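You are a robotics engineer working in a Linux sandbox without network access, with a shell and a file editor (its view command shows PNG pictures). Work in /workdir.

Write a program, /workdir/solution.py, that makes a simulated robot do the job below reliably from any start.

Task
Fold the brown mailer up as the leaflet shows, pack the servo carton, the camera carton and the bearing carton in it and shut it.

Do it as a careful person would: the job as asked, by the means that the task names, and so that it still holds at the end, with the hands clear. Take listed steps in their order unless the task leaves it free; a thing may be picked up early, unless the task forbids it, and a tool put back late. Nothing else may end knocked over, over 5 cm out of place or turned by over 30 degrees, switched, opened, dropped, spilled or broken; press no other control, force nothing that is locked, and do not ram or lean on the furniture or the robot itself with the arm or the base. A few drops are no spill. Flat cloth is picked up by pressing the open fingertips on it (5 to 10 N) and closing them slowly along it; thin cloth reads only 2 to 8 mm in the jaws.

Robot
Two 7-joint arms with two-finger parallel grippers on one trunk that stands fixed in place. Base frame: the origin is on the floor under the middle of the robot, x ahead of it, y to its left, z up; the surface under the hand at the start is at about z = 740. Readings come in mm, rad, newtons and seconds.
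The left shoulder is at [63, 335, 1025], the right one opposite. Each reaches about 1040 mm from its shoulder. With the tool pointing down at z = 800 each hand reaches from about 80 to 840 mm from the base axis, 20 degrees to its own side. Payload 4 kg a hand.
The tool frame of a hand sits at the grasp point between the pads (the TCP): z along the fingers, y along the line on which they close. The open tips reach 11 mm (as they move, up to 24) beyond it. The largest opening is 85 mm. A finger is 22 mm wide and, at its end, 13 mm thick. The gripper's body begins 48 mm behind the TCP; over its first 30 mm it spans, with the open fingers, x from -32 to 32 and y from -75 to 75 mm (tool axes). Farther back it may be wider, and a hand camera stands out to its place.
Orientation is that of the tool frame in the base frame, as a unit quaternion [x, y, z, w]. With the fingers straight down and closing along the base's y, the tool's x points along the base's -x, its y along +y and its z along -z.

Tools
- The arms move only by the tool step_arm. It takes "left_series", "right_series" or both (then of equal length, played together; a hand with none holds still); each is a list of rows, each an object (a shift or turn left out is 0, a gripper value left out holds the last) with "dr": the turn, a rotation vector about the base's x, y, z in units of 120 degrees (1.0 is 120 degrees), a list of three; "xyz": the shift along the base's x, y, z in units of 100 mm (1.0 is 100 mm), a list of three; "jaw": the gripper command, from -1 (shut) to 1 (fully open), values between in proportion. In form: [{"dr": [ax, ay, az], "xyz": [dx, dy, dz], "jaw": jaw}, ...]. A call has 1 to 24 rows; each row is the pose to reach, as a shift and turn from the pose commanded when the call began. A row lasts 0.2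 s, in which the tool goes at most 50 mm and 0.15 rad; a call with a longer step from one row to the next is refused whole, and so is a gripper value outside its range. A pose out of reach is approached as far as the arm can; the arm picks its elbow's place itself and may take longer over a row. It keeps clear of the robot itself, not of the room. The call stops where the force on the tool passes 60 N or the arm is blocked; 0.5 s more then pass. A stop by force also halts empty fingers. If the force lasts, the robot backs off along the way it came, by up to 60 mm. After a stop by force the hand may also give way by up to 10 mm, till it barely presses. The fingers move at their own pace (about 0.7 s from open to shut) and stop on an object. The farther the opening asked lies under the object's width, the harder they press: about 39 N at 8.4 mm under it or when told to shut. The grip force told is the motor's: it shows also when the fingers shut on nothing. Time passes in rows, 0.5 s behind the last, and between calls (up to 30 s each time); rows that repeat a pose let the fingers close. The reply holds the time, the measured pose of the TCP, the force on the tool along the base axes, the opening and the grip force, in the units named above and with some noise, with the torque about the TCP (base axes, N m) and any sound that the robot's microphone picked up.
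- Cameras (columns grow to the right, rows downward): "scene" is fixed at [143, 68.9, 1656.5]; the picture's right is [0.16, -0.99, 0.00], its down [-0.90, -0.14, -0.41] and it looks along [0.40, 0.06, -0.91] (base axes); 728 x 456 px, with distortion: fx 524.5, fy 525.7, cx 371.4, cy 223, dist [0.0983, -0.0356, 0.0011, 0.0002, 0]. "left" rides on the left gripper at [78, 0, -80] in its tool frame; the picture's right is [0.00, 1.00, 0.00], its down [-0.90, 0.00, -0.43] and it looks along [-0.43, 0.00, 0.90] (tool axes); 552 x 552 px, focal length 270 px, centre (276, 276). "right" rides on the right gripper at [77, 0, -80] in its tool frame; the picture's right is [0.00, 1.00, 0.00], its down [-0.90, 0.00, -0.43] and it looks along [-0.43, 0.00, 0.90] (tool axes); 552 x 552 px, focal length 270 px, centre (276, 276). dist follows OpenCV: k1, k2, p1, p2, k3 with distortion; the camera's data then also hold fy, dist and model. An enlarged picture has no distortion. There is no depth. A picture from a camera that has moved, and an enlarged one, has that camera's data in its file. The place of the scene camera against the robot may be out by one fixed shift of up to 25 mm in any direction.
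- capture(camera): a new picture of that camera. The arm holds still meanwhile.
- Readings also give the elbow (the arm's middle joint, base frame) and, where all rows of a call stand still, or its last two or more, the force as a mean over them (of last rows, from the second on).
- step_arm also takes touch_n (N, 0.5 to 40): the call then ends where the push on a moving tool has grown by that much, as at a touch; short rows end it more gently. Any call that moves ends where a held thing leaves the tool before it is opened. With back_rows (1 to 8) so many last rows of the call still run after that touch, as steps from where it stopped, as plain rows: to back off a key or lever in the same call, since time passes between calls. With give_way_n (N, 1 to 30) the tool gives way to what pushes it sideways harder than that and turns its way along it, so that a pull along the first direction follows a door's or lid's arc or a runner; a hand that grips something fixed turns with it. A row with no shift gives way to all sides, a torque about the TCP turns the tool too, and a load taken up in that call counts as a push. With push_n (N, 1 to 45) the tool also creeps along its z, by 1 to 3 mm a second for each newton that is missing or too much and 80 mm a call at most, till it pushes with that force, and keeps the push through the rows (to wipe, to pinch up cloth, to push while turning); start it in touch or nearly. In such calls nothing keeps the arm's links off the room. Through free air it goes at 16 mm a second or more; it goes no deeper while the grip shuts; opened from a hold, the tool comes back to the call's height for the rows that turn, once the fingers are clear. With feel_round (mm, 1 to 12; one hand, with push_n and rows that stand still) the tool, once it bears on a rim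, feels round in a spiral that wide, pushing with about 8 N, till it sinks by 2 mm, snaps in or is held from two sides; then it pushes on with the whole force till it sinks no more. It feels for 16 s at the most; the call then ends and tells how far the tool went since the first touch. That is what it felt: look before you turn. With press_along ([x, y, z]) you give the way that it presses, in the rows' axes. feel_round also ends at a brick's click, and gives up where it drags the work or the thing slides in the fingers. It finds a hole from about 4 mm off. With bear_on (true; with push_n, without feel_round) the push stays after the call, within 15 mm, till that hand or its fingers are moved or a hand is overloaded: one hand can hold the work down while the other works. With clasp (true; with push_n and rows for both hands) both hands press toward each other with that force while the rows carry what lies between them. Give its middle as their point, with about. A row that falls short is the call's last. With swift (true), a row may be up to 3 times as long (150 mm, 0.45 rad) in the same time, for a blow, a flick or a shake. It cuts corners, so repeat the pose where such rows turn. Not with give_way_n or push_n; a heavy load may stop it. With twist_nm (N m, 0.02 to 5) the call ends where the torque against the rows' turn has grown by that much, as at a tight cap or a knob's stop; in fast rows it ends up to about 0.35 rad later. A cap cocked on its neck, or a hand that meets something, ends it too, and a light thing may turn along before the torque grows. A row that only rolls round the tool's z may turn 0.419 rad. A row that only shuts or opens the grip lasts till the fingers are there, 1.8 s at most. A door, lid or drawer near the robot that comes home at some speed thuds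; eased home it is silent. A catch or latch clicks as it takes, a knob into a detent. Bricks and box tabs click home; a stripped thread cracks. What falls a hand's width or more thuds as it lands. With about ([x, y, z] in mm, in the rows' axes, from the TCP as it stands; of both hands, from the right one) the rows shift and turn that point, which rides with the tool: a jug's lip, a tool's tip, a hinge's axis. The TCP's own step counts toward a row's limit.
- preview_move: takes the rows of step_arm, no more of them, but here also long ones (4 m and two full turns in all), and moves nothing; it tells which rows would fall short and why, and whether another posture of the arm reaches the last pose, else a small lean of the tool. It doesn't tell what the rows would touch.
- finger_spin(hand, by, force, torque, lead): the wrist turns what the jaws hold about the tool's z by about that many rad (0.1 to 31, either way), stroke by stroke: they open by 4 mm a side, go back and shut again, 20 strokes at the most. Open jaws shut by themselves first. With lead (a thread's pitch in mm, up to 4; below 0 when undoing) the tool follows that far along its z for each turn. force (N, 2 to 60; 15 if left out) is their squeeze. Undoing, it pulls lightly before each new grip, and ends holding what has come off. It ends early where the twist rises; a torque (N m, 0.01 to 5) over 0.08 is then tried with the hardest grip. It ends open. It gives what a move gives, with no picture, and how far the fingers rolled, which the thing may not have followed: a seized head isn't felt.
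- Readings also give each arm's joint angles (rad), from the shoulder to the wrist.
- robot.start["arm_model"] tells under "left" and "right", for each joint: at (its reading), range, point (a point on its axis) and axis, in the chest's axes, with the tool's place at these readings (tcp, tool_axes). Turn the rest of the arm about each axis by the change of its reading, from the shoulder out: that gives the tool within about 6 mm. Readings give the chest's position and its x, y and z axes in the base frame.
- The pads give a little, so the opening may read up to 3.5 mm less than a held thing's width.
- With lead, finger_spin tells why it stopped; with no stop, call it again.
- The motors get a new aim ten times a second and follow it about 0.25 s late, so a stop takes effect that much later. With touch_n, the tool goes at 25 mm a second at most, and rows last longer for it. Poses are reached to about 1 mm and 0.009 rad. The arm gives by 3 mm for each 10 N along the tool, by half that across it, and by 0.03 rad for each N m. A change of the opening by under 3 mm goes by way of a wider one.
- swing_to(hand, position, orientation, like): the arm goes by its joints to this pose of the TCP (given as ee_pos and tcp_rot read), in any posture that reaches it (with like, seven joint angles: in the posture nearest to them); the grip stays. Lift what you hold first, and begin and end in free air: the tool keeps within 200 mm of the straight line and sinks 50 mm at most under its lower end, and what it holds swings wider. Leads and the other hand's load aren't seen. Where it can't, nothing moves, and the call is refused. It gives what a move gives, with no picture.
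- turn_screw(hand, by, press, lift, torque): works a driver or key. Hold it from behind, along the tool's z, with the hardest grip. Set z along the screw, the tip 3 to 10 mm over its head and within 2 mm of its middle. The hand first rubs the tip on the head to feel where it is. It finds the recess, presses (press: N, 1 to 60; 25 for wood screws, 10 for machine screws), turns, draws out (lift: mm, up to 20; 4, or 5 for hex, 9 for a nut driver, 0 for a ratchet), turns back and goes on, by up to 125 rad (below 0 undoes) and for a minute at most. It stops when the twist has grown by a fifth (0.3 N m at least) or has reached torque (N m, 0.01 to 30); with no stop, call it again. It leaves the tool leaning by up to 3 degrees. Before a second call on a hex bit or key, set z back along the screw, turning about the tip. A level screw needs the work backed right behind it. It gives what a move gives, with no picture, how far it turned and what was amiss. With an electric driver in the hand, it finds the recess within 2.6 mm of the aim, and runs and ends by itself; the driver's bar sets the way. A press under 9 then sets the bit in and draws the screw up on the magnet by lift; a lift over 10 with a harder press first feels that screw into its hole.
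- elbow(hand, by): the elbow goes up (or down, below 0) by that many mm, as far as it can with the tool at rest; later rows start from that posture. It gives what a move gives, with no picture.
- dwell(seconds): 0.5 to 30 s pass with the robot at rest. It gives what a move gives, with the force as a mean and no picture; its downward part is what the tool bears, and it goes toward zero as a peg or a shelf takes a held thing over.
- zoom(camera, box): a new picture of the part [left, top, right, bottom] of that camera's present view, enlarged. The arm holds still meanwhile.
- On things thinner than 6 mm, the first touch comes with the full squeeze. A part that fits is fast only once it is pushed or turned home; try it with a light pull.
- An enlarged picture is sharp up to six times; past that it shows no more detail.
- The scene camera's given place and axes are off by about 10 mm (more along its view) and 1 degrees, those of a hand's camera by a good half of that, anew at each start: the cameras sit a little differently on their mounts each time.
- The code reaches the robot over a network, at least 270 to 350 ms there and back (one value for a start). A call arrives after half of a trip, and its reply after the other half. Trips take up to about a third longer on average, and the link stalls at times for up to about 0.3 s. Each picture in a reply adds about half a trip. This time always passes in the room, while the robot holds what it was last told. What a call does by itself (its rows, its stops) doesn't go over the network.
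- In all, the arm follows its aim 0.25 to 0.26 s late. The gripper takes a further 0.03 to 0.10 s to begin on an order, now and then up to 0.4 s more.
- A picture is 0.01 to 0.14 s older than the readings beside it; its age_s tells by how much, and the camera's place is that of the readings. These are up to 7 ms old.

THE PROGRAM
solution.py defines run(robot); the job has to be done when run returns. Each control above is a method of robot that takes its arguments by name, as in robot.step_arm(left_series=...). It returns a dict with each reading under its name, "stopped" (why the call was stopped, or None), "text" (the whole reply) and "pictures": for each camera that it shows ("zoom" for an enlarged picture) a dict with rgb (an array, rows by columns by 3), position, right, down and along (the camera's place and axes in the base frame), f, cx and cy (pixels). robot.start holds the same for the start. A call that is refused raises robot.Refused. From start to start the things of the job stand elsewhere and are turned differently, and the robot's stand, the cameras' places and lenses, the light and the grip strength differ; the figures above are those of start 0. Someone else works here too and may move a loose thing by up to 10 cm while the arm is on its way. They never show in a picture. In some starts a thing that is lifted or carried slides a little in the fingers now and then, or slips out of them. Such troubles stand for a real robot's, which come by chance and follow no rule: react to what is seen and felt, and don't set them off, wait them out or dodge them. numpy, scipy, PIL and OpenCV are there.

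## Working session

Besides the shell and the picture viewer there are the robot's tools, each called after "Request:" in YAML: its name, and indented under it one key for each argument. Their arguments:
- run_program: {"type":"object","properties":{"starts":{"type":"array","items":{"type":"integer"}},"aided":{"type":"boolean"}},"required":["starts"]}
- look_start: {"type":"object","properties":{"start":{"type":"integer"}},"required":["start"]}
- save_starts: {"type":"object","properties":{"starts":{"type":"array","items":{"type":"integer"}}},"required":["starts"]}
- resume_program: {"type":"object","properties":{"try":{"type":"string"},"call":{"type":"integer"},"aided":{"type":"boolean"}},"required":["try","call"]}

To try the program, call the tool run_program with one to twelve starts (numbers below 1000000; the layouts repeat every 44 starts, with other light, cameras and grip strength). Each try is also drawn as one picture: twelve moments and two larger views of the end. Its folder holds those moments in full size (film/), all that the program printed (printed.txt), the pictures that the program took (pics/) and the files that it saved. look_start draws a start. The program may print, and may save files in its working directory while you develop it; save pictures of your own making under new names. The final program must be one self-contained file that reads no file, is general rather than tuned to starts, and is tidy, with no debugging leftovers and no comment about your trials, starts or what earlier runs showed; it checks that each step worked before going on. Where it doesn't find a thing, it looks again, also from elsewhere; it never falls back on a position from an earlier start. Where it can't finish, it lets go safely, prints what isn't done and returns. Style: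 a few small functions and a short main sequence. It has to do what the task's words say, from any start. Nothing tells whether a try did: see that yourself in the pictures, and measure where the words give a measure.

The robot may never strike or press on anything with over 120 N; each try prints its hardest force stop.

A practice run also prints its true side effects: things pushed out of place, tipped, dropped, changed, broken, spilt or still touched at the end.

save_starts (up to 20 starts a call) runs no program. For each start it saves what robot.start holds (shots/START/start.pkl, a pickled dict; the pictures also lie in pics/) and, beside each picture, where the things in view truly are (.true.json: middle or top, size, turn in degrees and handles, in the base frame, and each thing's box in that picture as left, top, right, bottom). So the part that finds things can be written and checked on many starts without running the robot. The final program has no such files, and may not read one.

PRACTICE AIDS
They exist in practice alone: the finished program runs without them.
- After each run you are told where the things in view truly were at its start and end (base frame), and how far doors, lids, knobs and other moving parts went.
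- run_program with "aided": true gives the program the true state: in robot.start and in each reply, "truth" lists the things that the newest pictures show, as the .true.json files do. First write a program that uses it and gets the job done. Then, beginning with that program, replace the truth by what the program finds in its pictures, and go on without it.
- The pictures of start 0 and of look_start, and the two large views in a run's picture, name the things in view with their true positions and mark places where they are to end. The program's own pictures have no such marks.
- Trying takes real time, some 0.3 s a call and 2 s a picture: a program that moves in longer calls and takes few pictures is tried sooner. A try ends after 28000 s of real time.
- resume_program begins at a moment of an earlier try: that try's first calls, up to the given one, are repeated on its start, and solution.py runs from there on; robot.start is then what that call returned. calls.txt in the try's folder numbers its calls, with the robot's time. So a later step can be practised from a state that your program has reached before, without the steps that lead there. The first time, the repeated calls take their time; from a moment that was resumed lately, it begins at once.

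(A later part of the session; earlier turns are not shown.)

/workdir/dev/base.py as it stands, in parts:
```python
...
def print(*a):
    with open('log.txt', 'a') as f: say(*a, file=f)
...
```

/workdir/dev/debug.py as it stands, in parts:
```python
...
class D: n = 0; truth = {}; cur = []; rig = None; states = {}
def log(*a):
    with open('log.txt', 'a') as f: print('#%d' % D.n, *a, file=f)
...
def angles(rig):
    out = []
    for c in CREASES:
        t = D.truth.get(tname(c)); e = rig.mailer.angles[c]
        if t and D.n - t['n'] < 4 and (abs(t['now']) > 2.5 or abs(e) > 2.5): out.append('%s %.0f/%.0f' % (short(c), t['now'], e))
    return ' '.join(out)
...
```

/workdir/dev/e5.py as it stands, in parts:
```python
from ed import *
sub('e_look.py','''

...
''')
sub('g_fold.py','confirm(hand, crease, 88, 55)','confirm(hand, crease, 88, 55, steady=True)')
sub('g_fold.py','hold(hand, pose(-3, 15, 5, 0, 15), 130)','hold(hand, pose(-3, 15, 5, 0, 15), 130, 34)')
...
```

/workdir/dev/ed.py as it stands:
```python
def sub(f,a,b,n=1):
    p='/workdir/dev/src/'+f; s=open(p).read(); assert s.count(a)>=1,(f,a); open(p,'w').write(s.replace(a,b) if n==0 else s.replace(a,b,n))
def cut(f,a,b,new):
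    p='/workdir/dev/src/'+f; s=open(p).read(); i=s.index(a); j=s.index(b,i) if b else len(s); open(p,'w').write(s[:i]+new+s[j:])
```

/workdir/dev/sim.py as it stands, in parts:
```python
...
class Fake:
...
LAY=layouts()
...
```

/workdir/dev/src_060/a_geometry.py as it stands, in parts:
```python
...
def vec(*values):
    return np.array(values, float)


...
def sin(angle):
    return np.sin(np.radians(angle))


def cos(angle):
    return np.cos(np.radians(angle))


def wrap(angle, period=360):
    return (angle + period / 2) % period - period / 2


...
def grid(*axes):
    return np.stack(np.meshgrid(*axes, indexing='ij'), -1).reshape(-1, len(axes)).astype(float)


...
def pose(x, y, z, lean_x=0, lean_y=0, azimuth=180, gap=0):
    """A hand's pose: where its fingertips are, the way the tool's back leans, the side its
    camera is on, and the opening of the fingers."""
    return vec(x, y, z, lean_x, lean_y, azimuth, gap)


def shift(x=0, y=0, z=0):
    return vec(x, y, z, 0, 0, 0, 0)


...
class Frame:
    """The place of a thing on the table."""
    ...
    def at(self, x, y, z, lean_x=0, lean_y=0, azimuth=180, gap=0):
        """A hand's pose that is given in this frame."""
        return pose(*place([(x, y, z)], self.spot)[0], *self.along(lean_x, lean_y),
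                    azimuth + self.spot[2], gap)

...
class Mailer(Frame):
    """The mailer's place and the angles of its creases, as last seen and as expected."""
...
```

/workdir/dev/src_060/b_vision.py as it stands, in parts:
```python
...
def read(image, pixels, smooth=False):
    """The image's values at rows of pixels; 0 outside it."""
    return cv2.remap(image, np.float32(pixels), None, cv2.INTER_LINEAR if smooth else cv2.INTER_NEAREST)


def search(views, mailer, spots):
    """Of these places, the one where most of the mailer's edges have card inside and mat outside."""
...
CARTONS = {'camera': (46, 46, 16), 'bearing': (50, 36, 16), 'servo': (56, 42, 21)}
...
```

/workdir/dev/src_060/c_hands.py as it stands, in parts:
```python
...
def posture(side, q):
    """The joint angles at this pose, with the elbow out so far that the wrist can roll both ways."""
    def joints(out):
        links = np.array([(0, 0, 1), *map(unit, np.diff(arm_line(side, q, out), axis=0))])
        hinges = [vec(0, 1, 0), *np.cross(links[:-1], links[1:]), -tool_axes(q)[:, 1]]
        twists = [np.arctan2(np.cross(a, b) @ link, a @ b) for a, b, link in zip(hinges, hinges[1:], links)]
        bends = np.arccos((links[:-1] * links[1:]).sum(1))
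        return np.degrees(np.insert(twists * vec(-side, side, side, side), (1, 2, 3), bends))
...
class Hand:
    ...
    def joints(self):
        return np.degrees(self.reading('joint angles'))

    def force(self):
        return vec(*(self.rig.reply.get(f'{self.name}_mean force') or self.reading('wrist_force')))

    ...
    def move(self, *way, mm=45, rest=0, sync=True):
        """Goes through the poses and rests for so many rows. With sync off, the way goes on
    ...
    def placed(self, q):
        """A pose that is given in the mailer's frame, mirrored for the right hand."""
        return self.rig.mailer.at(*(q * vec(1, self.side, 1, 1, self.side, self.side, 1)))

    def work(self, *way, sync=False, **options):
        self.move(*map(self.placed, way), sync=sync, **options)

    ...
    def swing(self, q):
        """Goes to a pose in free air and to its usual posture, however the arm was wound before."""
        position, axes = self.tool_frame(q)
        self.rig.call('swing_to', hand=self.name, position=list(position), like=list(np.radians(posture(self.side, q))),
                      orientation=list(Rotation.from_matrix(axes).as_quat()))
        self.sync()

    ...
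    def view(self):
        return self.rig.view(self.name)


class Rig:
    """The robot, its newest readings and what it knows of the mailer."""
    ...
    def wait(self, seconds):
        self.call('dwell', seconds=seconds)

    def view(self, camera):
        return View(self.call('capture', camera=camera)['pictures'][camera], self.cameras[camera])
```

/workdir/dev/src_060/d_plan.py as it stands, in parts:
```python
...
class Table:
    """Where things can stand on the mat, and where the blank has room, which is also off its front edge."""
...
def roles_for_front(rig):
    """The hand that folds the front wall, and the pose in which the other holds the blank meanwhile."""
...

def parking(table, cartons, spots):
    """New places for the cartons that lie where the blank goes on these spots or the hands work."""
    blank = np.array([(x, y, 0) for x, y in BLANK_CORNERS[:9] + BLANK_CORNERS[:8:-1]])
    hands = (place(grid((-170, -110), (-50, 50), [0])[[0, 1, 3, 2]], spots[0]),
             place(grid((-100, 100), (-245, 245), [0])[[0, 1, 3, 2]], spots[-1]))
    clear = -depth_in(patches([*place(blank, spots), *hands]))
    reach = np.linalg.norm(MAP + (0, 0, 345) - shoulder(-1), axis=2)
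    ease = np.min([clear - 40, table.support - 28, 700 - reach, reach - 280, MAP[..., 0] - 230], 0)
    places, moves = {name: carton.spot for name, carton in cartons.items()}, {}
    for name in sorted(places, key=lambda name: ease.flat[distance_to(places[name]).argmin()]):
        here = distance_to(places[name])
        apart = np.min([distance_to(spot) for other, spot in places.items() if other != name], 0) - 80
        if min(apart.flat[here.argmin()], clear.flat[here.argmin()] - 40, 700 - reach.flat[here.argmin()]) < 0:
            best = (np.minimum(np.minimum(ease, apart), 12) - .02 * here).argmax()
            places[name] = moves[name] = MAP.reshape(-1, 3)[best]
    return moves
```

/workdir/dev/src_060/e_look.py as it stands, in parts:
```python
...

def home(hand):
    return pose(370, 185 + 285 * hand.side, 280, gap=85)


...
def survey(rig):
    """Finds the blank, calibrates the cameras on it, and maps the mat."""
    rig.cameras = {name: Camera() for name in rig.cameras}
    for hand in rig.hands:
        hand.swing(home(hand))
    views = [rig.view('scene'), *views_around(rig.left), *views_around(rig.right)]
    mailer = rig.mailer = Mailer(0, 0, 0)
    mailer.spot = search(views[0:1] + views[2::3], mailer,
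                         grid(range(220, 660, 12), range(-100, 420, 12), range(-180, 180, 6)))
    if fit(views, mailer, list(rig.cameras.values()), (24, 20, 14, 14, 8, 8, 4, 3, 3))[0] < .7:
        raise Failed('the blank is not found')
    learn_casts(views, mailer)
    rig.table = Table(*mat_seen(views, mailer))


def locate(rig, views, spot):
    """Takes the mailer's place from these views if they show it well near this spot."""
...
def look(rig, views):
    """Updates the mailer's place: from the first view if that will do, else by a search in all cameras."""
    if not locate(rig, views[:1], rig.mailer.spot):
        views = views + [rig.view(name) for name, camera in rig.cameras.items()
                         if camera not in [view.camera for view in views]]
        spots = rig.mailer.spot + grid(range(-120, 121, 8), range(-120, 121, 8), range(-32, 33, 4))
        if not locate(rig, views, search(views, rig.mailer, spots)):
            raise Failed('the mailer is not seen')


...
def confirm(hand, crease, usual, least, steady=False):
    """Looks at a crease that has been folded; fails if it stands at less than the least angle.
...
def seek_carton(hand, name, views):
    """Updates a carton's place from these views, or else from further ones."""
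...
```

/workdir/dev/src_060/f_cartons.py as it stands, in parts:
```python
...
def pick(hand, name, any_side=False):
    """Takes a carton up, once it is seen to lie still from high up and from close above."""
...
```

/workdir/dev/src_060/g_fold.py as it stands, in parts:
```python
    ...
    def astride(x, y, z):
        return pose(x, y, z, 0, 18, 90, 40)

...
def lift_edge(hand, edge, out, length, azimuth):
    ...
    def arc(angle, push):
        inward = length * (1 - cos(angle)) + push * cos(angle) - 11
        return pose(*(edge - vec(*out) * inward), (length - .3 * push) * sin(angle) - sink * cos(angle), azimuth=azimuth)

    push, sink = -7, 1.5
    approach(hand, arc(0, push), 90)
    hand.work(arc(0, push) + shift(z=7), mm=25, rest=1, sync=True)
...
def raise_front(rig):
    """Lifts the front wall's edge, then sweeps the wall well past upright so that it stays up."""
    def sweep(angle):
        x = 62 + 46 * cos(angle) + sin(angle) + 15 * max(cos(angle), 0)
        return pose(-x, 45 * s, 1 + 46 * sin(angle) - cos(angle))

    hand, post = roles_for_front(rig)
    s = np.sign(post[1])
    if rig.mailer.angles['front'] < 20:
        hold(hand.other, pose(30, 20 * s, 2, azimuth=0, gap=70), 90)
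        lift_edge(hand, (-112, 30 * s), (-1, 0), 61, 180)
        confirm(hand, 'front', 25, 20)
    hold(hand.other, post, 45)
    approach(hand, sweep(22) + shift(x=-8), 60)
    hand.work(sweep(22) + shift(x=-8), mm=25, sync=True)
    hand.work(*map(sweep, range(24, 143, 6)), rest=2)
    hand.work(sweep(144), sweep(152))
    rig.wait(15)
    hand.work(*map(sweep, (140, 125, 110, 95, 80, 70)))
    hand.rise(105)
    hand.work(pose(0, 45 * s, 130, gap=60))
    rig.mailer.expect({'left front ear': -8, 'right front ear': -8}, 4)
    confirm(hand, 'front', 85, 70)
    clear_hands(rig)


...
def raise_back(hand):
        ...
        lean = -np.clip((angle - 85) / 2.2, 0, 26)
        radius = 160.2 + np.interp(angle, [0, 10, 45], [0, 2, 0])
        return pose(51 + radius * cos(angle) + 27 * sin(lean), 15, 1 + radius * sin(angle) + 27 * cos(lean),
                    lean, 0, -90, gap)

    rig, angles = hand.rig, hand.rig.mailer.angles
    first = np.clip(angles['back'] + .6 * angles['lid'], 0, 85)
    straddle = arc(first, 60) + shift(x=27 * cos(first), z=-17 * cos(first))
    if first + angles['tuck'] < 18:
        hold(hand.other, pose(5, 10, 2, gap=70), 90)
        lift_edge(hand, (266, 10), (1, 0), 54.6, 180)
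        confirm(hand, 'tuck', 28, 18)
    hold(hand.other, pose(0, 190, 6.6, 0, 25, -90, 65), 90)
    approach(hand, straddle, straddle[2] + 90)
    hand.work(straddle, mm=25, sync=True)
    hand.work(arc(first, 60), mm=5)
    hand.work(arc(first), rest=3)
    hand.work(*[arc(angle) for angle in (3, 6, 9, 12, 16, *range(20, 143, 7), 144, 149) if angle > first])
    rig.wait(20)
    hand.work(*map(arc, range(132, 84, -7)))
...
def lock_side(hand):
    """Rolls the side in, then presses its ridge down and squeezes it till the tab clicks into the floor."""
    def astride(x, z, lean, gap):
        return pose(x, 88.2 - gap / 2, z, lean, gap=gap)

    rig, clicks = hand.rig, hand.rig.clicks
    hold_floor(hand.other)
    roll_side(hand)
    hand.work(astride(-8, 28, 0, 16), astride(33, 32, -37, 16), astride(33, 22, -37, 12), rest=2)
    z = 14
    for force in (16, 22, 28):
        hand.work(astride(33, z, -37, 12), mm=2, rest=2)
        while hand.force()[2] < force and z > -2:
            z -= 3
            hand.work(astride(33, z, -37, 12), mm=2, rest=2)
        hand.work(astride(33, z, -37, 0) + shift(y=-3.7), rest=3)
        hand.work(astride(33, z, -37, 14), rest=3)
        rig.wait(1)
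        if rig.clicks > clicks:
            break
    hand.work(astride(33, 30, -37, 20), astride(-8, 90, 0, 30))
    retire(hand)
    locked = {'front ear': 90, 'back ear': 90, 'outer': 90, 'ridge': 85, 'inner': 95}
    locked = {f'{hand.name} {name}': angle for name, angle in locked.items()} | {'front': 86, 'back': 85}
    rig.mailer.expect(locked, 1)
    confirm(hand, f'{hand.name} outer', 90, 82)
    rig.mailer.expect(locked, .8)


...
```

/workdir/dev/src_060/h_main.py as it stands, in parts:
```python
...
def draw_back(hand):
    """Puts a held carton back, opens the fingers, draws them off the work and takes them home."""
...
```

View /workdir/runs/060_start29/film.png

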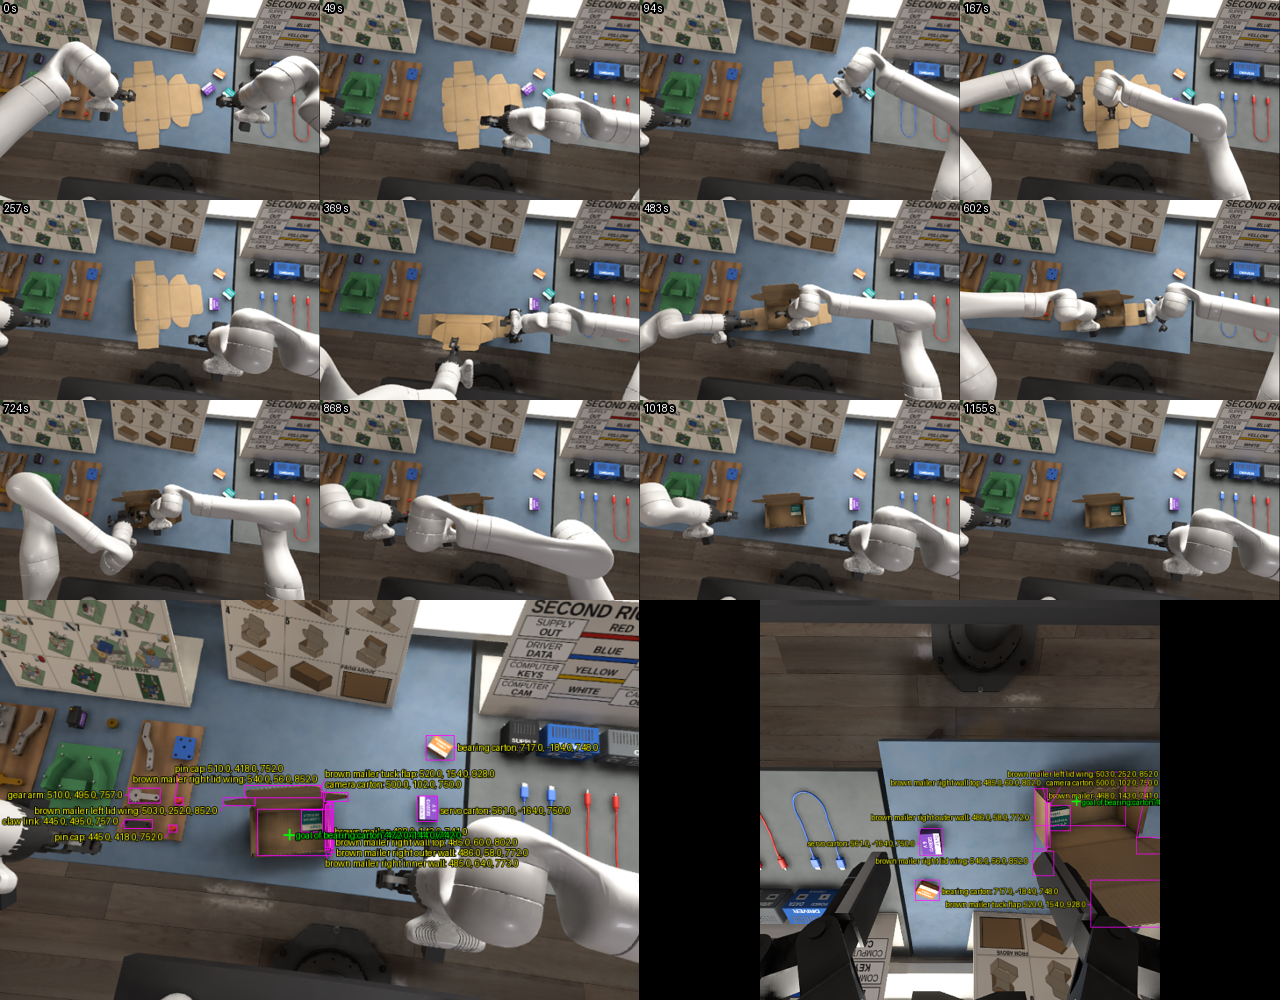

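```bash
cd /workdir; sed -n 80,160p dev/sim.py; cat dev/ed.py
```

```text
            m=Mailer(*M['centre'][:2],wrap(M['yaw']+90)); fit(views,m,list(cams.values()),(24,20,14,14,8,8,4,3,3)); learn_casts(views,m)
            out.append(dict(start={k:v for k,v in s.items() if k!='pictures'},spot=m.spot,mat=mat_seen(views,m),cart={nm:(*T[nm+' carton']['centre'][:2],T[nm+' carton']['yaw']) for nm in CARTONS}))
        pickle.dump(out,open('dev/layouts.pk','wb'))
    return pickle.load(open('dev/layouts.pk','rb'))
Rig.view=lambda s,c:None
def look(rig,views,*a): pass
def confirm(hand,crease,usual,*a,**k): hand.rig.mailer.angles[crease]=usual
def seek_carton(*a): pass
def find_carton(views,m,name,w):
    k=getattr(m,"k",0); m.k=k+1
    return Frame(*m.at(*[(16,-10),(16,-48),(-10,14),(-10,52),(4,5)][min(k,4)],0)[:3])
def survey(rig):
    for hand in rig.hands: hand.swing(home(hand))
    for hand in rig.hands: views_around(hand)
    rig.mailer=Mailer(*rig.L['spot']); rig.table=Table(*rig.L['mat']); rig.cartons={k:Frame(*v) for k,v in rig.L['cart'].items()}
Hand.is_free=lambda s:True
if os.path.exists('dev/sim_patch.py'): exec(open('dev/sim_patch.py').read())
def dry(n,first=0,last=99):
    L=LAY[n]; robot=Fake(L['start']); rig=Rig(robot); rig.L=L; robot.rig=rig
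    for k,(step,*args) in enumerate(list_steps(rig)[:last]):
        robot.key='%d %s'%(k,step.__name__[:11])
        if 0<k<first:
            if k==6: rig.mailer.spot=rig.table.sides_place
            continue
        try: step(*args)
        except Failed as e: robot.rec.setdefault(robot.key,{})['FAIL']=-1; robot.why=str(e)
    return robot.rec,robot.t,rig.table.sides_place,robot.trace
LIM={'j1':15,'j2':15,'j3':15,'j4':4,'j5':15,'j6':12,'j7':15,'sing':20,'elbow':200,'short':-2,'arms':8,'hands':0,'swing':-25,'like':-10,'FAIL':0}
LAY=layouts()
if __name__=='__main__':
    a=(sys.argv[1] if len(sys.argv)>1 else '0:99').split(':'); ns=[int(v) for v in sys.argv[2:]] or range(44)
    with mp.Pool() as p: res=p.starmap(dry,[(n,int(a[0]),int(a[1])) for n in ns])
    pickle.dump(dict(zip(ns,res)),open('dev/sim.pk','wb'))
    for key in res[0][0]:
        if key.startswith('0 ') and int(a[0]): continue
        out=[]
        for k in sorted({k for r in res for k in r[0].get(key,{})}):
            bad=sorted((round(r[0][key][k]),n) for n,r in zip(ns,res) if r[0].get(key,{}).get(k,1e9)<LIM[k.lstrip('LR') if k!='FAIL' else k])
            if bad: out.append('%s(%d) %s'%(k,len(bad),' '.join('%d@%d'%b for b in bad[:3])))
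        print(key,'|',' | '.join(out))
    print('time',np.mean([r[1] for r in res]).round())
def sub(f,a,b,n=1):
    p='/workdir/dev/src/'+f; s=open(p).read(); assert s.count(a)>=1,(f,a); open(p,'w').write(s.replace(a,b) if n==0 else s.replace(a,b,n))
def cut(f,a,b,new):
    p='/workdir/dev/src/'+f; s=open(p).read(); i=s.index(a); j=s.index(b,i) if b else len(s); open(p,'w').write(s[:i]+new+s[j:])
```

```bash
cd /workdir; grep -h swing runs/05[7-9]*/joints.txt runs/060*/joints.txt | awk -F'|' '{print $4}' | awk '{gsub(/[\[\]]/," "); if ($3<70) print}' | head -30
```

```text
   33 -16   1  F -4 -6 24    36  79 -67  48  67  81 -63  e85
     0 -180   45  F -1  0  0     12   70  -72   79   66   78 -160  e152
     0 -178    1  F -2 -2 24     12   73  -69   80   69   73 -160  e124
     2 -190    5  F -3 -4 25   -12  78 -74  93  63  53  35  e97
     1 -189    5  F -2 -2 24   -12  77 -74  93  63  52  35  e98
   -1 -11   2  F -3 -6 24    17  84 -84  65  78  72 107  e48
  -1 -8  2  F -2 -1 23    17  84 -84  65  78  71 107  e47
    0 -10   2  F  0 -2 25    17  84 -84  65  78  71 107  e51
  -141  -30   31  F -1  0 -1    55  76 -65  42  62  84  69  e107
   30 -19   0  F -4 -3 24    12  74 -70  81  70  74 -83  e126
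     1 -180    0  F -2 -4 25     -2   55  -50  105   56   49 -163  e243
     1 -180    0  F -2 -2 24     -1   54  -47  105   54   47 -162  e253
     1 -180    0  F -3 -4 24     -1   53  -47  105   54   47 -162  e253
     1 -180    0  F -3 -4 24     -2   54  -49  105   55   48 -163  e250
   29 -17   1  F -3 -5 25     23   77  -67   56   66   78 -152  e97
   26 -18   0  F -4 -5 23     23   77  -67   56   66   78 -152  e97
   32 -17   1  F -2 -5 25     23   77  -66   56   65   78 -153  e101
   31 -19  46  F  0  0 -1    22  75 -71  56  67  83  94  e116
    -2 -146    1  F -2 -4 22    25  74 -70  78  70  75  93  e117
     1 -189    4  F -2 -2 22   -22  85 -86 109  83  59  10  e42
     1 -189    4  F -3 -2 24   -22  85 -85 110  83  59  10  e42
   -3 -15   1  F -4 -6 24    10  81 -80  79  75  68 106  e76
   -2 -15   1  F -3 -6 24    10  84 -85  78  79  72 106  e53
   -2 -13   1  F -2 -2 23    10  84 -85  78  79  72 106  e50
   -3 -14   1  F -1 -2 23    10  84 -85  78  79  72 106  e50
   -1 -14   1  F  0 -3 23    10  84 -85  78  79  72 106  e52
    5 -92  60  F -2 -4 20     -1   69  -74   85   59   60 -153  e153
   -2 -92  60  F -1 -1 19     -1   69  -74   85   59   60 -153  e153
    6 -92  60  F -2 -4 20      0   71  -75   78   56   65 -142  e138
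   -2 -91  60  F -2 -2 19      0   71  -75   78   56   64 -141  e141
```

```bash
cd /workdir; cat > dev/k7.py <<'E'
import sys; sys.argv=sys.argv[:1]
exec(open('/workdir/dev/sim.py').read().split("if __name__")[0])
for n,L in enumerate(LAY):
    robot=Fake(L['start']); rig=Rig(robot); rig.mailer=Mailer(*L['spot']); rig.table=Table(*L['mat'])
    hand,post=roles_for_front(rig); s=np.sign(post[1])
    j=[posture(hand.side,hand.placed(pose(x,y*s,z)))[[2,3,6]].round() for x,y,z in ((-130,30,0),(-70,30,50),(-20,45,25))]
    h=[posture(-hand.side,hand.other.placed(q))[6].round() for q in (pose(30,20*s,2,azimuth=0),post)]
    print(n,L['spot'].round(),hand.name,post[[1,4]],*j,h,'<<<' if max(abs(a[2]) for a in j)>150 else '')
E
python3 dev/k7.py
```

```text
0 [418. 211.  16.] left [180.   0.] [-85. 141.  45.] [-91. 131.  65.] [-86. 126.  75.] [np.float64(-65.0), np.float64(-162.0)] 
1 [359.  39.  30.] right [150.   0.] [-82. 125.  80.] [-85. 113.  94.] [-81. 106. 103.] [np.float64(-135.0), np.float64(118.0)] 
2 [412. 165. -18.] right [180.   0.] [-76.  82.  49.] [-78.  78.  58.] [-77.  80.  62.] [np.float64(-69.0), np.float64(-138.0)] 
3 [445. 121. -10.] right [180.   0.] [-77.  92.  58.] [-79.  85.  69.] [-78.  84.  75.] [np.float64(-74.0), np.float64(-150.0)] 
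4 [340. 229. -31.] right [180.   0.] [-74.  64.  38.] [-76.  67.  43.] [-76.  74.  43.] [np.float64(-64.0), np.float64(-123.0)] 
5 [409. 285. -17.] right [180.   0.] [-73.  50.  65.] [-74.  46.  72.] [-73.  50.  75.] [np.float64(-59.0), np.float64(-121.0)] 
6 [478. 222.  -1.] right [180.   0.] [-75.  70.  79.] [-75.  59.  90.] [-74.  55.  96.] [np.float64(-70.0), np.float64(-143.0)] 
7 [386. 178.  28.] right [150.   0.] [-78.  99.  89.] [-80.  86. 102.] [-77.  78. 110.] [np.float64(-120.0), np.float64(147.0)] 
8 [326. 199. -23.] right [180.   0.] [-75.  78.  37.] [-78.  78.  44.] [-78.  83.  46.] [np.float64(-78.0), np.float64(-139.0)] 
9 [347. 171. -36.] right [180.   0.] [-75.  76.  28.] [-78.  78.  33.] [-78.  85.  33.] [np.float64(-63.0), np.float64(-125.0)] 
10 [308. 171.   3.] right [180.  20.] [-78.  98.  51.] [-81.  92.  62.] [-79.  91.  68.] [np.float64(-110.0), np.float64(-147.0)] 
11 [ 428.   90. -177.] right [-180.    0.] [-73.  59. -68.] [-77.  71. -78.] [-78.  84. -88.] [np.float64(77.0), np.float64(-164.0)] 
12 [394.  93.  -1.] left [180.   0.] [-84. 135.  52.] [-89. 125.  70.] [-84. 120.  79.] [np.float64(-97.0), np.float64(164.0)] 
13 [374. 103.  -6.] right [180.   0.] [-79. 104.  48.] [-82.  98.  60.] [-80.  97.  67.] [np.float64(-93.0), np.float64(-159.0)] 
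14 [421. 298. -20.] right [180.   0.] [-72.  41.  68.] [-73.  37.  75.] [-73.  43.  76.] [np.float64(-52.0), np.float64(-114.0)] 
15 [545. 144.  65.] right [180.   0.] [-75.  77. 165.] [-94.  61. 170.] [ -43.   43. -171.] [np.float64(-136.0), np.float64(109.0)] <<<
16 [410.  82. -14.] left [180.   0.] [-83. 134.  72.] [-88. 122.  88.] [-83. 115.  97.] [np.float64(-108.0), np.float64(149.0)] 
17 [466. 259.   6.] right [180.   0.] [-74.  66.  87.] [-75.  53.  99.] [-73.  47. 107.] [np.float64(-76.0), np.float64(-149.0)] 
18 [475. 155.  -1.] right [180.   0.] [-76.  85.  73.] [-78.  76.  84.] [-76.  72.  91.] [np.float64(-76.0), np.float64(-154.0)] 
19 [352.  88. -10.] right [180.   0.] [-79. 106.  39.] [-83. 102.  51.] [-81. 102.  57.] [np.float64(-93.0), np.float64(-165.0)] 
20 [356. 101.  34.] left [180.   0.] [-83. 129.  10.] [-89. 126.  25.] [-86. 128.  31.] [np.float64(-66.0), np.float64(-147.0)] 
21 [455. 130.  -1.] right [180.   0.] [-77.  93.  68.] [-79.  84.  80.] [-77.  80.  87.] [np.float64(-81.0), np.float64(-160.0)] 
22 [537. 194. -49.] left [180.   0.] [-80. 113. 160.] [-83. 102. 163.] [-87.  93. 164.] [np.float64(-116.0), np.float64(122.0)] <<<
23 [439.  59.   4.] left [180.   0.] [-82. 124.  56.] [-86. 114.  71.] [-82. 110.  80.] [np.float64(-84.0), np.float64(-162.0)] 
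24 [454. 174.  61.] right [-180.    0.] [-77.  93. 135.] [-78.  77. 144.] [-75.  65. 149.] [np.float64(-140.0), np.float64(-33.0)] 
25 [304. 109.   5.] right [150.   0.] [-80. 112.  46.] [-84. 105.  60.] [-81. 103.  66.] [np.float64(-118.0), np.float64(154.0)] 
26 [369. 124.  -3.] right [180.   0.] [-78. 101.  51.] [-81.  95.  63.] [-79.  93.  69.] [np.float64(-95.0), np.float64(-161.0)] 
27 [357. 193. -19.] right [180.   0.] [-76.  80.  44.] [-78.  78.  52.] [-77.  81.  55.] [np.float64(-76.0), np.float64(-140.0)] 
28 [341. 150.   8.] right [150.   0.] [-79. 103.  59.] [-81.  95.  71.] [-79.  92.  78.] [np.float64(-111.0), np.float64(163.0)] 
29 [537. 153. -78.] left [150.   0.] [ -78.   99. -164.] [ -68.   93. -160.] [ -65.   86. -161.] [np.float64(-153.0), np.float64(93.0)] <<<
30 [389. 196. -12.] right [180.   0.] [-76.  80.  54.] [-78.  76.  63.] [-77.  77.  67.] [np.float64(-77.0), np.float64(-144.0)] 
31 [413.  12. -16.] left [180.   0.] [-82. 125.  74.] [-85. 113.  88.] [-81. 107.  97.] [np.float64(-111.0), np.float64(150.0)] 
32 [448. 184.   1.] right [180.   0.] [-76.  83.  72.] [-78.  74.  83.] [-76.  70.  90.] [np.float64(-80.0), np.float64(-155.0)] 
33 [380. 165.  37.] right [-180.    0.] [-78.  98.  96.] [-79.  84. 108.] [-76.  72. 116.] [np.float64(-131.0), np.float64(-33.0)] 
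34 [436.  96. -26.] right [180.   0.] [-77.  90.  41.] [-80.  87.  50.] [-78.  89.  54.] [np.float64(-61.0), np.float64(-132.0)] 
35 [511.  98.  45.] right [180.   0.] [-78.  96. 131.] [-79.  80. 140.] [-75.  68. 148.] [np.float64(-122.0), np.float64(131.0)] 
36 [417.  78.  10.] left [180.   0.] [-82. 127.  45.] [-87. 119.  61.] [-83. 116.  69.] [np.float64(-81.0), np.float64(-158.0)] 
37 [304. 190. -16.] right [180.   0.] [-76.  85.  38.] [-79.  84.  46.] [-78.  87.  49.] [np.float64(-90.0), np.float64(-152.0)] 
38 [448.  67.  16.] left [180.   0.] [-81. 120.  45.] [-85. 113.  60.] [-82. 110.  68.] [np.float64(-69.0), np.float64(-155.0)] 
39 [410. 141. -63.] left [150.   0.] [-83. 130. 153.] [-87. 120. 155.] [-83. 112. 156.] [np.float64(-160.0), np.float64(86.0)] <<<
40 [419.  82.  19.] right [180.   0.] [-80. 110.  80.] [-82.  99.  93.] [-79.  92. 101.] [np.float64(-111.0), np.float64(156.0)] 
41 [519. 130.  13.] right [180.   0.] [-77.  89.  94.] [-78.  75. 106.] [-75.  66. 114.] [np.float64(-85.0), np.float64(-160.0)] 
42 [403. 188. -59.] left [150.   0.] [-83. 133. 154.] [-89. 125. 155.] [-84. 117. 155.] [np.float64(-154.0), np.float64(92.0)] <<<
43 [436. 196.  13.] right [180.   0.] [-77.  87.  84.] [-78.  75.  96.] [-76.  68. 103.] [np.float64(-94.0), np.float64(-163.0)] 
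```

```bash
cd /workdir/dev; python3 - <<'E'
from ed import *
# front azimuth
sub('d_plan.py','''def parking(table''','''def easy_azimuth(hand, poses):
    """The azimuth, as near 180 as may be, that keeps the wrist off its stop at these poses."""
    def winding(azimuth):
        return max(158, *[abs(posture(hand.side, hand.placed(pose(*q[:3], azimuth=azimuth)))[6]) for q in poses])

    return min((180, 165, 195, 150, 210), key=winding)


def parking(table''')
sub('g_fold.py','''        inward = length * (1 - cos(angle)) + push * cos(angle) - 11
        return pose(*(edge - vec(*out) * inward), (length - .3 * push) * sin(angle) - sink * cos(angle), azimuth=azimuth)

    push, sink = -7, 1.5
''','''        inward = length * (1 - cos(angle)) + push * cos(angle) - 11 * cos(skew) - 13 * sin(skew)
        height = (length - .3 * push) * sin(angle) - sink * cos(angle)
        return pose(*(edge - vec(*out) * inward), height, azimuth=azimuth)

    push, sink, skew = -7, 1.5, abs(wrap(azimuth, 90))
''')
sub('g_fold.py','''        return pose(-x, 45 * s, 1 + 46 * sin(angle) - cos(angle))

    hand, post = roles_for_front(rig)
    s = np.sign(post[1])
''','''        return pose(-x, 45 * s, 1 + 46 * sin(angle) - cos(angle), azimuth=azimuth)

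    hand, post = roles_for_front(rig)
    s = np.sign(post[1])
    azimuth = easy_azimuth(hand, [(-130, 30 * s, 0), (-70, 40 * s, 50), (0, 45 * s, 130)])
''')
sub('g_fold.py',"(-1, 0), 61, 180)","(-1, 0), 61, azimuth)")
sub('g_fold.py',"hand.work(pose(0, 45 * s, 130, gap=60))","hand.work(pose(0, 45 * s, 130, azimuth=azimuth, gap=60))")
sub('g_fold.py',"if first + angles['tuck'] < 18:","if first + angles['tuck'] < 23:")
sub('g_fold.py',"confirm(hand, 'tuck', 28, 18)","confirm(hand, 'tuck', 28, 23)")
cut('g_fold.py','''    z = 14
    for force in''','''    hand.work(astride(33, 30, -37, 20)''','''    for z in range(14, 0, -3):
        hand.work(astride(33, z, -37, 12), mm=2, rest=2)
        if hand.force()[2] > 9:
            break
    for depth in (7, 10, 13):
        squeezed = astride(33, z, -37, 0) + shift(y=-3.7)
        hand.work(astride(33, z, -37, 12), squeezed, rest=4)
        hand.work(squeezed - shift(z=depth), mm=2, rest=1)
        hand.work(astride(33, z - depth, -37, 13), rest=3)
        rig.wait(1)
        if rig.clicks > clicks:
            break
''')
# wide search
sub('e_look.py','''

def home(hand)''','''
NEARBY = grid(range(-120, 121, 8), range(-120, 121, 8), range(-32, 33, 4))
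ANYWHERE = grid(range(220, 660, 12), range(-100, 420, 12), range(-180, 180, 6))


def home(hand)'''.replace('\nNEARBY','NEARBY',1).replace('NEARBY','NEARBY',1))
sub('e_look.py','''    mailer.spot = search(views[0:1] + views[2::3], mailer,
                         grid(range(220, 660, 12), range(-100, 420, 12), range(-180, 180, 6)))
''','''    mailer.spot = search(views[0:1] + views[2::3], mailer, ANYWHERE)
''')
sub('e_look.py','''        spots = rig.mailer.spot + grid(range(-120, 121, 8), range(-120, 121, 8), range(-32, 33, 4))
        if not locate(rig, views, search(views, rig.mailer, spots)):
''','''        if not any(locate(rig, views, search(views, rig.mailer, spots))
                   for spots in (rig.mailer.spot + NEARBY, ANYWHERE)):
''')
E
sed -n 1,14p src/e_look.py
```

```text
# ---------------------------------------------------------------- finding things

OVERLOOK = pose(60, 20, 250, 0, 25, gap=85)  # from here a hand sees into the mailer, over its upright lid
LOOKOUT = pose(110, 100, 150, 0, 35, -90)  # from here it sees the mailer's back and side
NEARBY = grid(range(-120, 121, 8), range(-120, 121, 8), range(-32, 33, 4))
ANYWHERE = grid(range(220, 660, 12), range(-100, 420, 12), range(-180, 180, 6))


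def home(hand):
    return pose(370, 185 + 285 * hand.side, 280, gap=85)


def views_around(hand):
    """Pictures of the table from three sides."""
```

```bash
cd /workdir; cat > dev/x_swing.py <<'E'

def trial(rig):
    hand = rig.right
    survey(rig)
    views = [hand.view()]
    for name in CARTONS: seek_carton(hand, name, views)
    for name in ('bearing', 'camera'):
        pick(hand, name)
        q0 = hand.aim.copy()
        for dx, dz in ((0, 0), (0, 25), (0, 60), (-100, 0), (-100, 60), (-200, 60), (-200, 150)):
            hand.move(q0 + shift(x=dx, z=dz))
            j = hand.joints()[6]
            try:
                hand.swing(hand.aim + pose(0, 0, 0, azimuth=(1 if j > 0 else -1) * 200))
                log('swing ok', name, dx, dz, j, hand.joints()); 
                hand.swing(q0 + shift(x=dx, z=dz))
                log('swing back ok', hand.joints()); 
                break
            except Failed as e:
                log('swing', name, dx, dz, j, e)
        draw_back(hand)
def run(robot):
    rig = D.rig = Rig(robot); trial(rig)
E
dev/mk 0: extra=dev/x_swing.py
```

```text
1569 lines 18:56
```

Request:
run_program:
  starts: [29]
  aided: true

```text
start 29: the program ran to its end; ended at 206 s after 77 calls; force stops 0; side effects: none; picture: runs/063_start29/film.png
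truly, at the start (base frame, mm): brown mailer middle [532.0, 154.0, 741.0], turned -168.0 degrees; servo carton middle [631.0, -133.0, 750.0], turned -45.0 degrees; brown mailer inside top [533.0, 150.0, 742.0], turned -168.0 degrees; camera carton middle [621.0, -231.0, 748.0], turned 53.0 degrees; bearing carton middle [714.0, -181.0, 748.0], turned 63.0 degrees; brown mailer front wall middle [515.0, 234.0, 741.0], turned to 0.0 degrees (shut 90.0, open 0.0); brown mailer right front ear middle [411.0, 211.0, 741.0], turned to -0.0 degrees (shut 90.0, open 0.0); brown mailer tuck flap middle [581.0, -79.0, 741.0], turned to -0.0 degrees (shut 90.0, open 0.0); brown mailer right outer wall middle [417.0, 130.0, 741.0], turned to -0.0 degrees (shut 90.0, open 0.0); brown mailer left front ear middle [620.0, 255.0, 741.0], turned to -0.0 degrees (shut 90.0, open 0.0); brown mailer right wall top middle [385.0, 123.0, 741.0], turned to -0.0 degrees (shut 90.0, open 0.0); brown mailer right lid wing middle [468.0, -25.0, 741.0], turned to 0.0 degrees (shut 90.0, open 0.0); brown mailer left outer wall middle [647.0, 179.0, 741.0], turned to -0.0 degrees (shut 90.0, open 0.0); pin cap middle [510.0, 418.0, 752.0], turned 90.0 degrees; brown mailer back wall middle [549.0, 74.0, 741.0], turned to -0.0 degrees (shut 90.0, open 0.0); pin cap middle [445.0, 418.0, 752.0], turned 90.0 degrees
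truly, at the end (base frame, mm): brown mailer middle [532.0, 154.0, 741.0], turned -168.0 degrees; servo carton middle [631.0, -133.0, 750.0], turned -45.0 degrees; brown mailer inside top [533.0, 150.0, 742.0], turned -168.0 degrees; camera carton middle [622.0, -231.0, 748.0], turned 53.0 degrees; bearing carton middle [713.0, -180.0, 748.0], turned 62.0 degrees; claw link middle [445.0, 495.0, 757.0], turned -90.0 degrees; pin cap middle [445.0, 418.0, 752.0], turned 90.0 degrees; gear arm middle [510.0, 495.0, 757.0], turned -90.0 degrees; pin cap middle [510.0, 418.0, 752.0], turned 90.0 degrees; brown mailer right lid wing middle [468.0, -25.0, 741.0], turned to 0.0 degrees (shut 90.0, open 0.0); brown mailer right back ear middle [444.0, 54.0, 741.0], turned to 0.0 degrees (shut 90.0, open 0.0); parts board middle [560.0, 470.0, 747.0], turned -90.0 degrees; brown mailer tuck flap middle [581.0, -79.0, 741.0], turned to -0.0 degrees (shut 90.0, open 0.0); brown mailer right inner wall middle [353.0, 117.0, 741.0], turned to -0.0 degrees (shut 90.0, open 0.0); brown mailer lid middle [565.0, -4.0, 741.0], turned to -0.0 degrees (shut 90.0, open 0.0); brown mailer right wall top middle [385.0, 123.0, 741.0], turned to -0.0 degrees (shut 90.0, open 0.0)
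truly, parts that move: brown mailer front wall turns from 90 (shut) to 0 (open) degrees: 0 at the start, 0 to 0 on the way, 0 at the end; brown mailer right front ear turns from 90 (shut) to 0 (open) degrees: -0 at the start, -0 to -0 on the way, -0 at the end; brown mailer tuck flap turns from 90 (shut) to 0 (open) degrees: -0 at the start, -0 to -0 on the way, -0 at the end; brown mailer right outer wall turns from 90 (shut) to 0 (open) degrees: -0 at the start, -0 to -0 on the way, -0 at the end; brown mailer left front ear turns from 90 (shut) to 0 (open) degrees: -0 at the start, -0 to -0 on the way, -0 at the end; brown mailer right wall top turns from 90 (shut) to 0 (open) degrees: -0 at the start, -0 to -0 on the way, -0 at the end; brown mailer right lid wing turns from 90 (shut) to 0 (open) degrees: 0 at the start, 0 to 0 on the way, 0 at the end; brown mailer left outer wall turns from 90 (shut) to 0 (open) degrees: -0 at the start, -0 to -0 on the way, -0 at the end
```

```bash
cd /workdir; W=200 dev/lg 063
```

```text
== 063_start29
#29   fit 7 m 0.92 d 1.5 [533.3 153.5 -78.2] err [ 1.3 -0.5 -0.2] 
#30   carton camera [ 625.5 -232.5   53.2] err [ 4.5 -1.5  0.2] ('in', array([395.1,   7. ,   8. ]), 0)
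#30   carton bearing [ 719.5 -182.    63.8] err [ 5.5 -1.   0.8] ('in', array([365.5, 108.4,   8. ]), 0)
#30   carton servo [ 634.  -133.5  136.5] err [ 3.  -0.5  1.5] ('in', array([301.3,  37.2,  10. ]), 0)
#33   carton bearing [ 715.  -181.    62.2] err [ 1.   0.  -0.8] ('in', array([365.5, 108.4,   8. ]), 0)
#35   carton bearing [ 715.  -181.5   62.2] err [ 1.  -0.5 -0.8] ('in', array([365.5, 108.4,   8. ]), 0)
#41 swing ok bearing 0 0 -157.7925767790287 [-17.8  75.8 -75.8  62.2  65.6  71.4   1.5]
#42 swing back ok [ -17.1   72.9  -69.7   62.2   59.4   67.9 -156.2]
#57   carton camera [ 622.5 -230.5   52.5] err [ 1.5  0.5 -0.5] ('in', array([395.1,   7. ,   8. ]), 0)
#59   carton camera [ 622.5 -230.5   53.2] err [1.5 0.5 0.2] ('in', array([395.1,   7. ,   8. ]), 0)
#65 swing ok camera 0 0 75.68772473678175 [-18.   68.8 -73.6  88.3  81.5  78.  -83.7]
#66 swing back ok [-18.5  70.8 -76.8  88.4  83.9  80.9  75.3]
18:59
```

```bash
cd /workdir; cat > dev/x_swing.py <<'E'

def trial(rig):
    hand = rig.right
    survey(rig)
    views = [hand.view()]
    for name in CARTONS: seek_carton(hand, name, views)
    for name in ('bearing',):
        pick(hand, name)
        q0 = hand.aim.copy()
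        end = Frame(468, 143, 11).at(-20, -220, 45, -14)
        for dx, dz in ((0, 0), (0, 25), (0, 60), (-100, 0), (-100, 60), (-200, 60), (-200, 150)):
            hand.move(q0 + shift(x=dx, z=dz))
            j = hand.joints()[6]
            q = hand.aim + pose(0, 0, 0, azimuth=hand.side * (posture(hand.side, hand.aim) - posture(-1, end))[6])
            log(hand.aim, q, posture(-1, hand.aim), posture(-1, q), posture(-1, end))
            try:
                hand.swing(q)
                log('swing ok', name, dx, dz, j, hand.joints()); 
                hand.swing(q0 + shift(x=dx, z=dz))
                log('swing back ok', hand.joints()); 
                break
            except Failed as e:
                log('swing', name, dx, dz, j, e)
        draw_back(hand)
def run(robot):
    rig = D.rig = Rig(robot); trial(rig)
E
dev/mk 0: extra=dev/x_swing.py
```

```text
1572 lines 19:01
```

Request:
run_program:
  starts: [29]
  aided: true

```text
start 29: the program ran to its end; ended at 184 s after 67 calls; force stops 0; side effects: none; picture: runs/064_start29/film.png
truly, at the start (base frame, mm): brown mailer middle [532.0, 154.0, 741.0], turned -168.0 degrees; servo carton middle [631.0, -133.0, 750.0], turned -45.0 degrees; brown mailer inside top [533.0, 150.0, 742.0], turned -168.0 degrees; camera carton middle [621.0, -231.0, 748.0], turned 53.0 degrees; bearing carton middle [714.0, -181.0, 748.0], turned 63.0 degrees; brown mailer front wall middle [515.0, 234.0, 741.0], turned to 0.0 degrees (shut 90.0, open 0.0); brown mailer right front ear middle [411.0, 211.0, 741.0], turned to -0.0 degrees (shut 90.0, open 0.0); brown mailer tuck flap middle [581.0, -79.0, 741.0], turned to -0.0 degrees (shut 90.0, open 0.0); brown mailer right outer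 wall middle [417.0, 130.0, 741.0], turned to -0.0 degrees (shut 90.0, open 0.0); brown mailer left front ear middle [620.0, 255.0, 741.0], turned to -0.0 degrees (shut 90.0, open 0.0); brown mailer right wall top middle [385.0, 123.0, 741.0], turned to -0.0 degrees (shut 90.0, open 0.0); brown mailer right lid wing middle [468.0, -25.0, 741.0], turned to 0.0 degrees (shut 90.0, open 0.0); brown mailer left outer wall middle [647.0, 179.0, 741.0], turned to -0.0 degrees (shut 90.0, open 0.0); pin cap middle [510.0, 418.0, 752.0], turned 90.0 degrees; brown mailer back wall middle [549.0, 74.0, 741.0], turned to -0.0 degrees (shut 90.0, open 0.0); pin cap middle [445.0, 418.0, 752.0], turned 90.0 degrees
truly, at the end (base frame, mm): brown mailer middle [532.0, 154.0, 741.0], turned -168.0 degrees; servo carton middle [631.0, -133.0, 750.0], turned -45.0 degrees; brown mailer inside top [533.0, 150.0, 742.0], turned -168.0 degrees; camera carton middle [621.0, -231.0, 748.0], turned 53.0 degrees; bearing carton middle [797.0, -152.0, 748.0], turned 79.0 degrees; claw link middle [445.0, 495.0, 757.0], turned -90.0 degrees; pin cap middle [445.0, 418.0, 752.0], turned 90.0 degrees; gear arm middle [510.0, 495.0, 757.0], turned -90.0 degrees; pin cap middle [510.0, 418.0, 752.0], turned 90.0 degrees; brown mailer right lid wing middle [468.0, -25.0, 741.0], turned to 0.0 degrees (shut 90.0, open 0.0); brown mailer right back ear middle [444.0, 54.0, 741.0], turned to 0.0 degrees (shut 90.0, open 0.0); parts board middle [560.0, 470.0, 747.0], turned -90.0 degrees; brown mailer tuck flap middle [581.0, -79.0, 741.0], turned to -0.0 degrees (shut 90.0, open 0.0); brown mailer right inner wall middle [353.0, 117.0, 741.0], turned to -0.0 degrees (shut 90.0, open 0.0); brown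 mailer lid middle [565.0, -4.0, 741.0], turned to -0.0 degrees (shut 90.0, open 0.0); brown mailer right wall top middle [385.0, 123.0, 741.0], turned to -0.0 degrees (shut 90.0, open 0.0)
truly, parts that move: brown mailer front wall turns from 90 (shut) to 0 (open) degrees: 0 at the start, 0 to 0 on the way, 0 at the end; brown mailer right front ear turns from 90 (shut) to 0 (open) degrees: -0 at the start, -0 to -0 on the way, -0 at the end; brown mailer tuck flap turns from 90 (shut) to 0 (open) degrees: -0 at the start, -0 to -0 on the way, -0 at the end; brown mailer right outer wall turns from 90 (shut) to 0 (open) degrees: -0 at the start, -0 to -0 on the way, -0 at the end; brown mailer left front ear turns from 90 (shut) to 0 (open) degrees: -0 at the start, -0 to -0 on the way, -0 at the end; brown mailer right wall top turns from 90 (shut) to 0 (open) degrees: -0 at the start, -0 to -0 on the way, -0 at the end; brown mailer right lid wing turns from 90 (shut) to 0 (open) degrees: 0 at the start, 0 to 0 on the way, 0 at the end; brown mailer left outer wall turns from 90 (shut) to 0 (open) degrees: -0 at the start, -0 to -0 on the way, -0 at the end
```

```bash
cd /workdir; W=300 dev/lg 064
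```

```text
== 064_start29
#29   fit 7 m 0.92 d 1.5 [533.3 153.6 -78.1] err [ 1.3 -0.4 -0.1] 
#30   carton camera [ 626.  -233.5   48.8] err [ 5.  -2.5 -4.2] ('in', array([395.1,   7. ,   8. ]), 0)
#30   carton bearing [ 719. -182.   63.] err [ 5. -1.  0.] ('in', array([365.5, 108.4,   8. ]), 0)
#30   carton servo [ 633.5 -133.5  138. ] err [ 2.5 -0.5  3. ] ('in', array([301.3,  37.2,  10. ]), 0)
#33   carton bearing [ 715.5 -181.5   63. ] err [ 1.5 -0.5  0. ] ('in', array([365.5, 108.4,   8. ]), 0)
#35   carton bearing [ 797. -150.   72.] err [ 1.  1. -8.] ('in', array([353.2, 194.8,   8. ]), 0)
#38   carton bearing [ 797.5 -150.5   81. ] err [1.5 0.5 1. ] ('in', array([353.2, 194.8,   8. ]), 0)
#40   carton bearing [ 798.  -150.5   79.5] err [ 2.   0.5 -0.5] ('in', array([353.2, 194.8,   8. ]), 0)
#45 [ 798.1 -150.4   45.5   -2.6  -13.9 -100.8   26. ] [ 798.1 -150.4   45.5   -2.6  -13.9  106.5   26. ] [   2.7   81.5  -70.7   13.4   56.6   87.7 -116.3] [  2.7  81.5 -70.7  13.4  56.6  87.7  91. ] [ -8.9  68.3 -83.  109.1  85.7  76.1  91. ]
#46 swing bearing 0 0 -113.90400967200766 swing_to was refused: it found no way there; nothing moved
#47 [ 797.5 -150.8   62.1   -2.8  -14.1 -100.9   26. ] [ 797.5 -150.8   62.1   -2.8  -14.1  106.7   26. ] [   2.6   80.2  -70.8   13.4   56.4   88.7 -116.6] [  2.6  80.2 -70.8  13.4  56.4  88.7  91. ] [ -8.9  68.3 -83.  109.1  85.7  76.1  91. ]
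#48 swing bearing 0 25 -112.01324894807594 swing_to was refused: it found no way there; nothing moved
#49 [ 795.3 -149.7   85.4   -3.   -14.1 -100.7   26. ] [ 795.3 -149.7   85.4   -3.   -14.1  107.2   26. ] [   2.7   78.4  -71.    13.4   56.2   90.3 -117. ] [  2.7  78.4 -71.   13.4  56.2  90.3  91. ] [ -8.9  68.3 -83.  109.1  85.7  76.1  91. ]
#50 swing bearing 0 60 -111.32569959391896 swing_to was refused: it found no way there; nothing moved
#51 [ 698.1 -150.4   45.5   -2.6  -13.9 -100.8   26. ] [ 698.1 -150.4   45.5   -2.6  -13.9  131.7   26. ] [ -15.2   74.6  -75.    60.5   60.4   73.8 -141.5] [-15.2  74.6 -75.   60.5  60.4  73.8  91. ] [ -8.9  68.3 -83.  109.1  85.7  76.1  91. ]
#52 swing ok bearing -100 0 -139.80170201192087 [-14.2  74.8 -72.3  59.6  59.   71.9  91.9]
#53 swing back ok [ -13.7   73.5  -69.1   59.3   55.7   70.7 -139. ]
19:03
```

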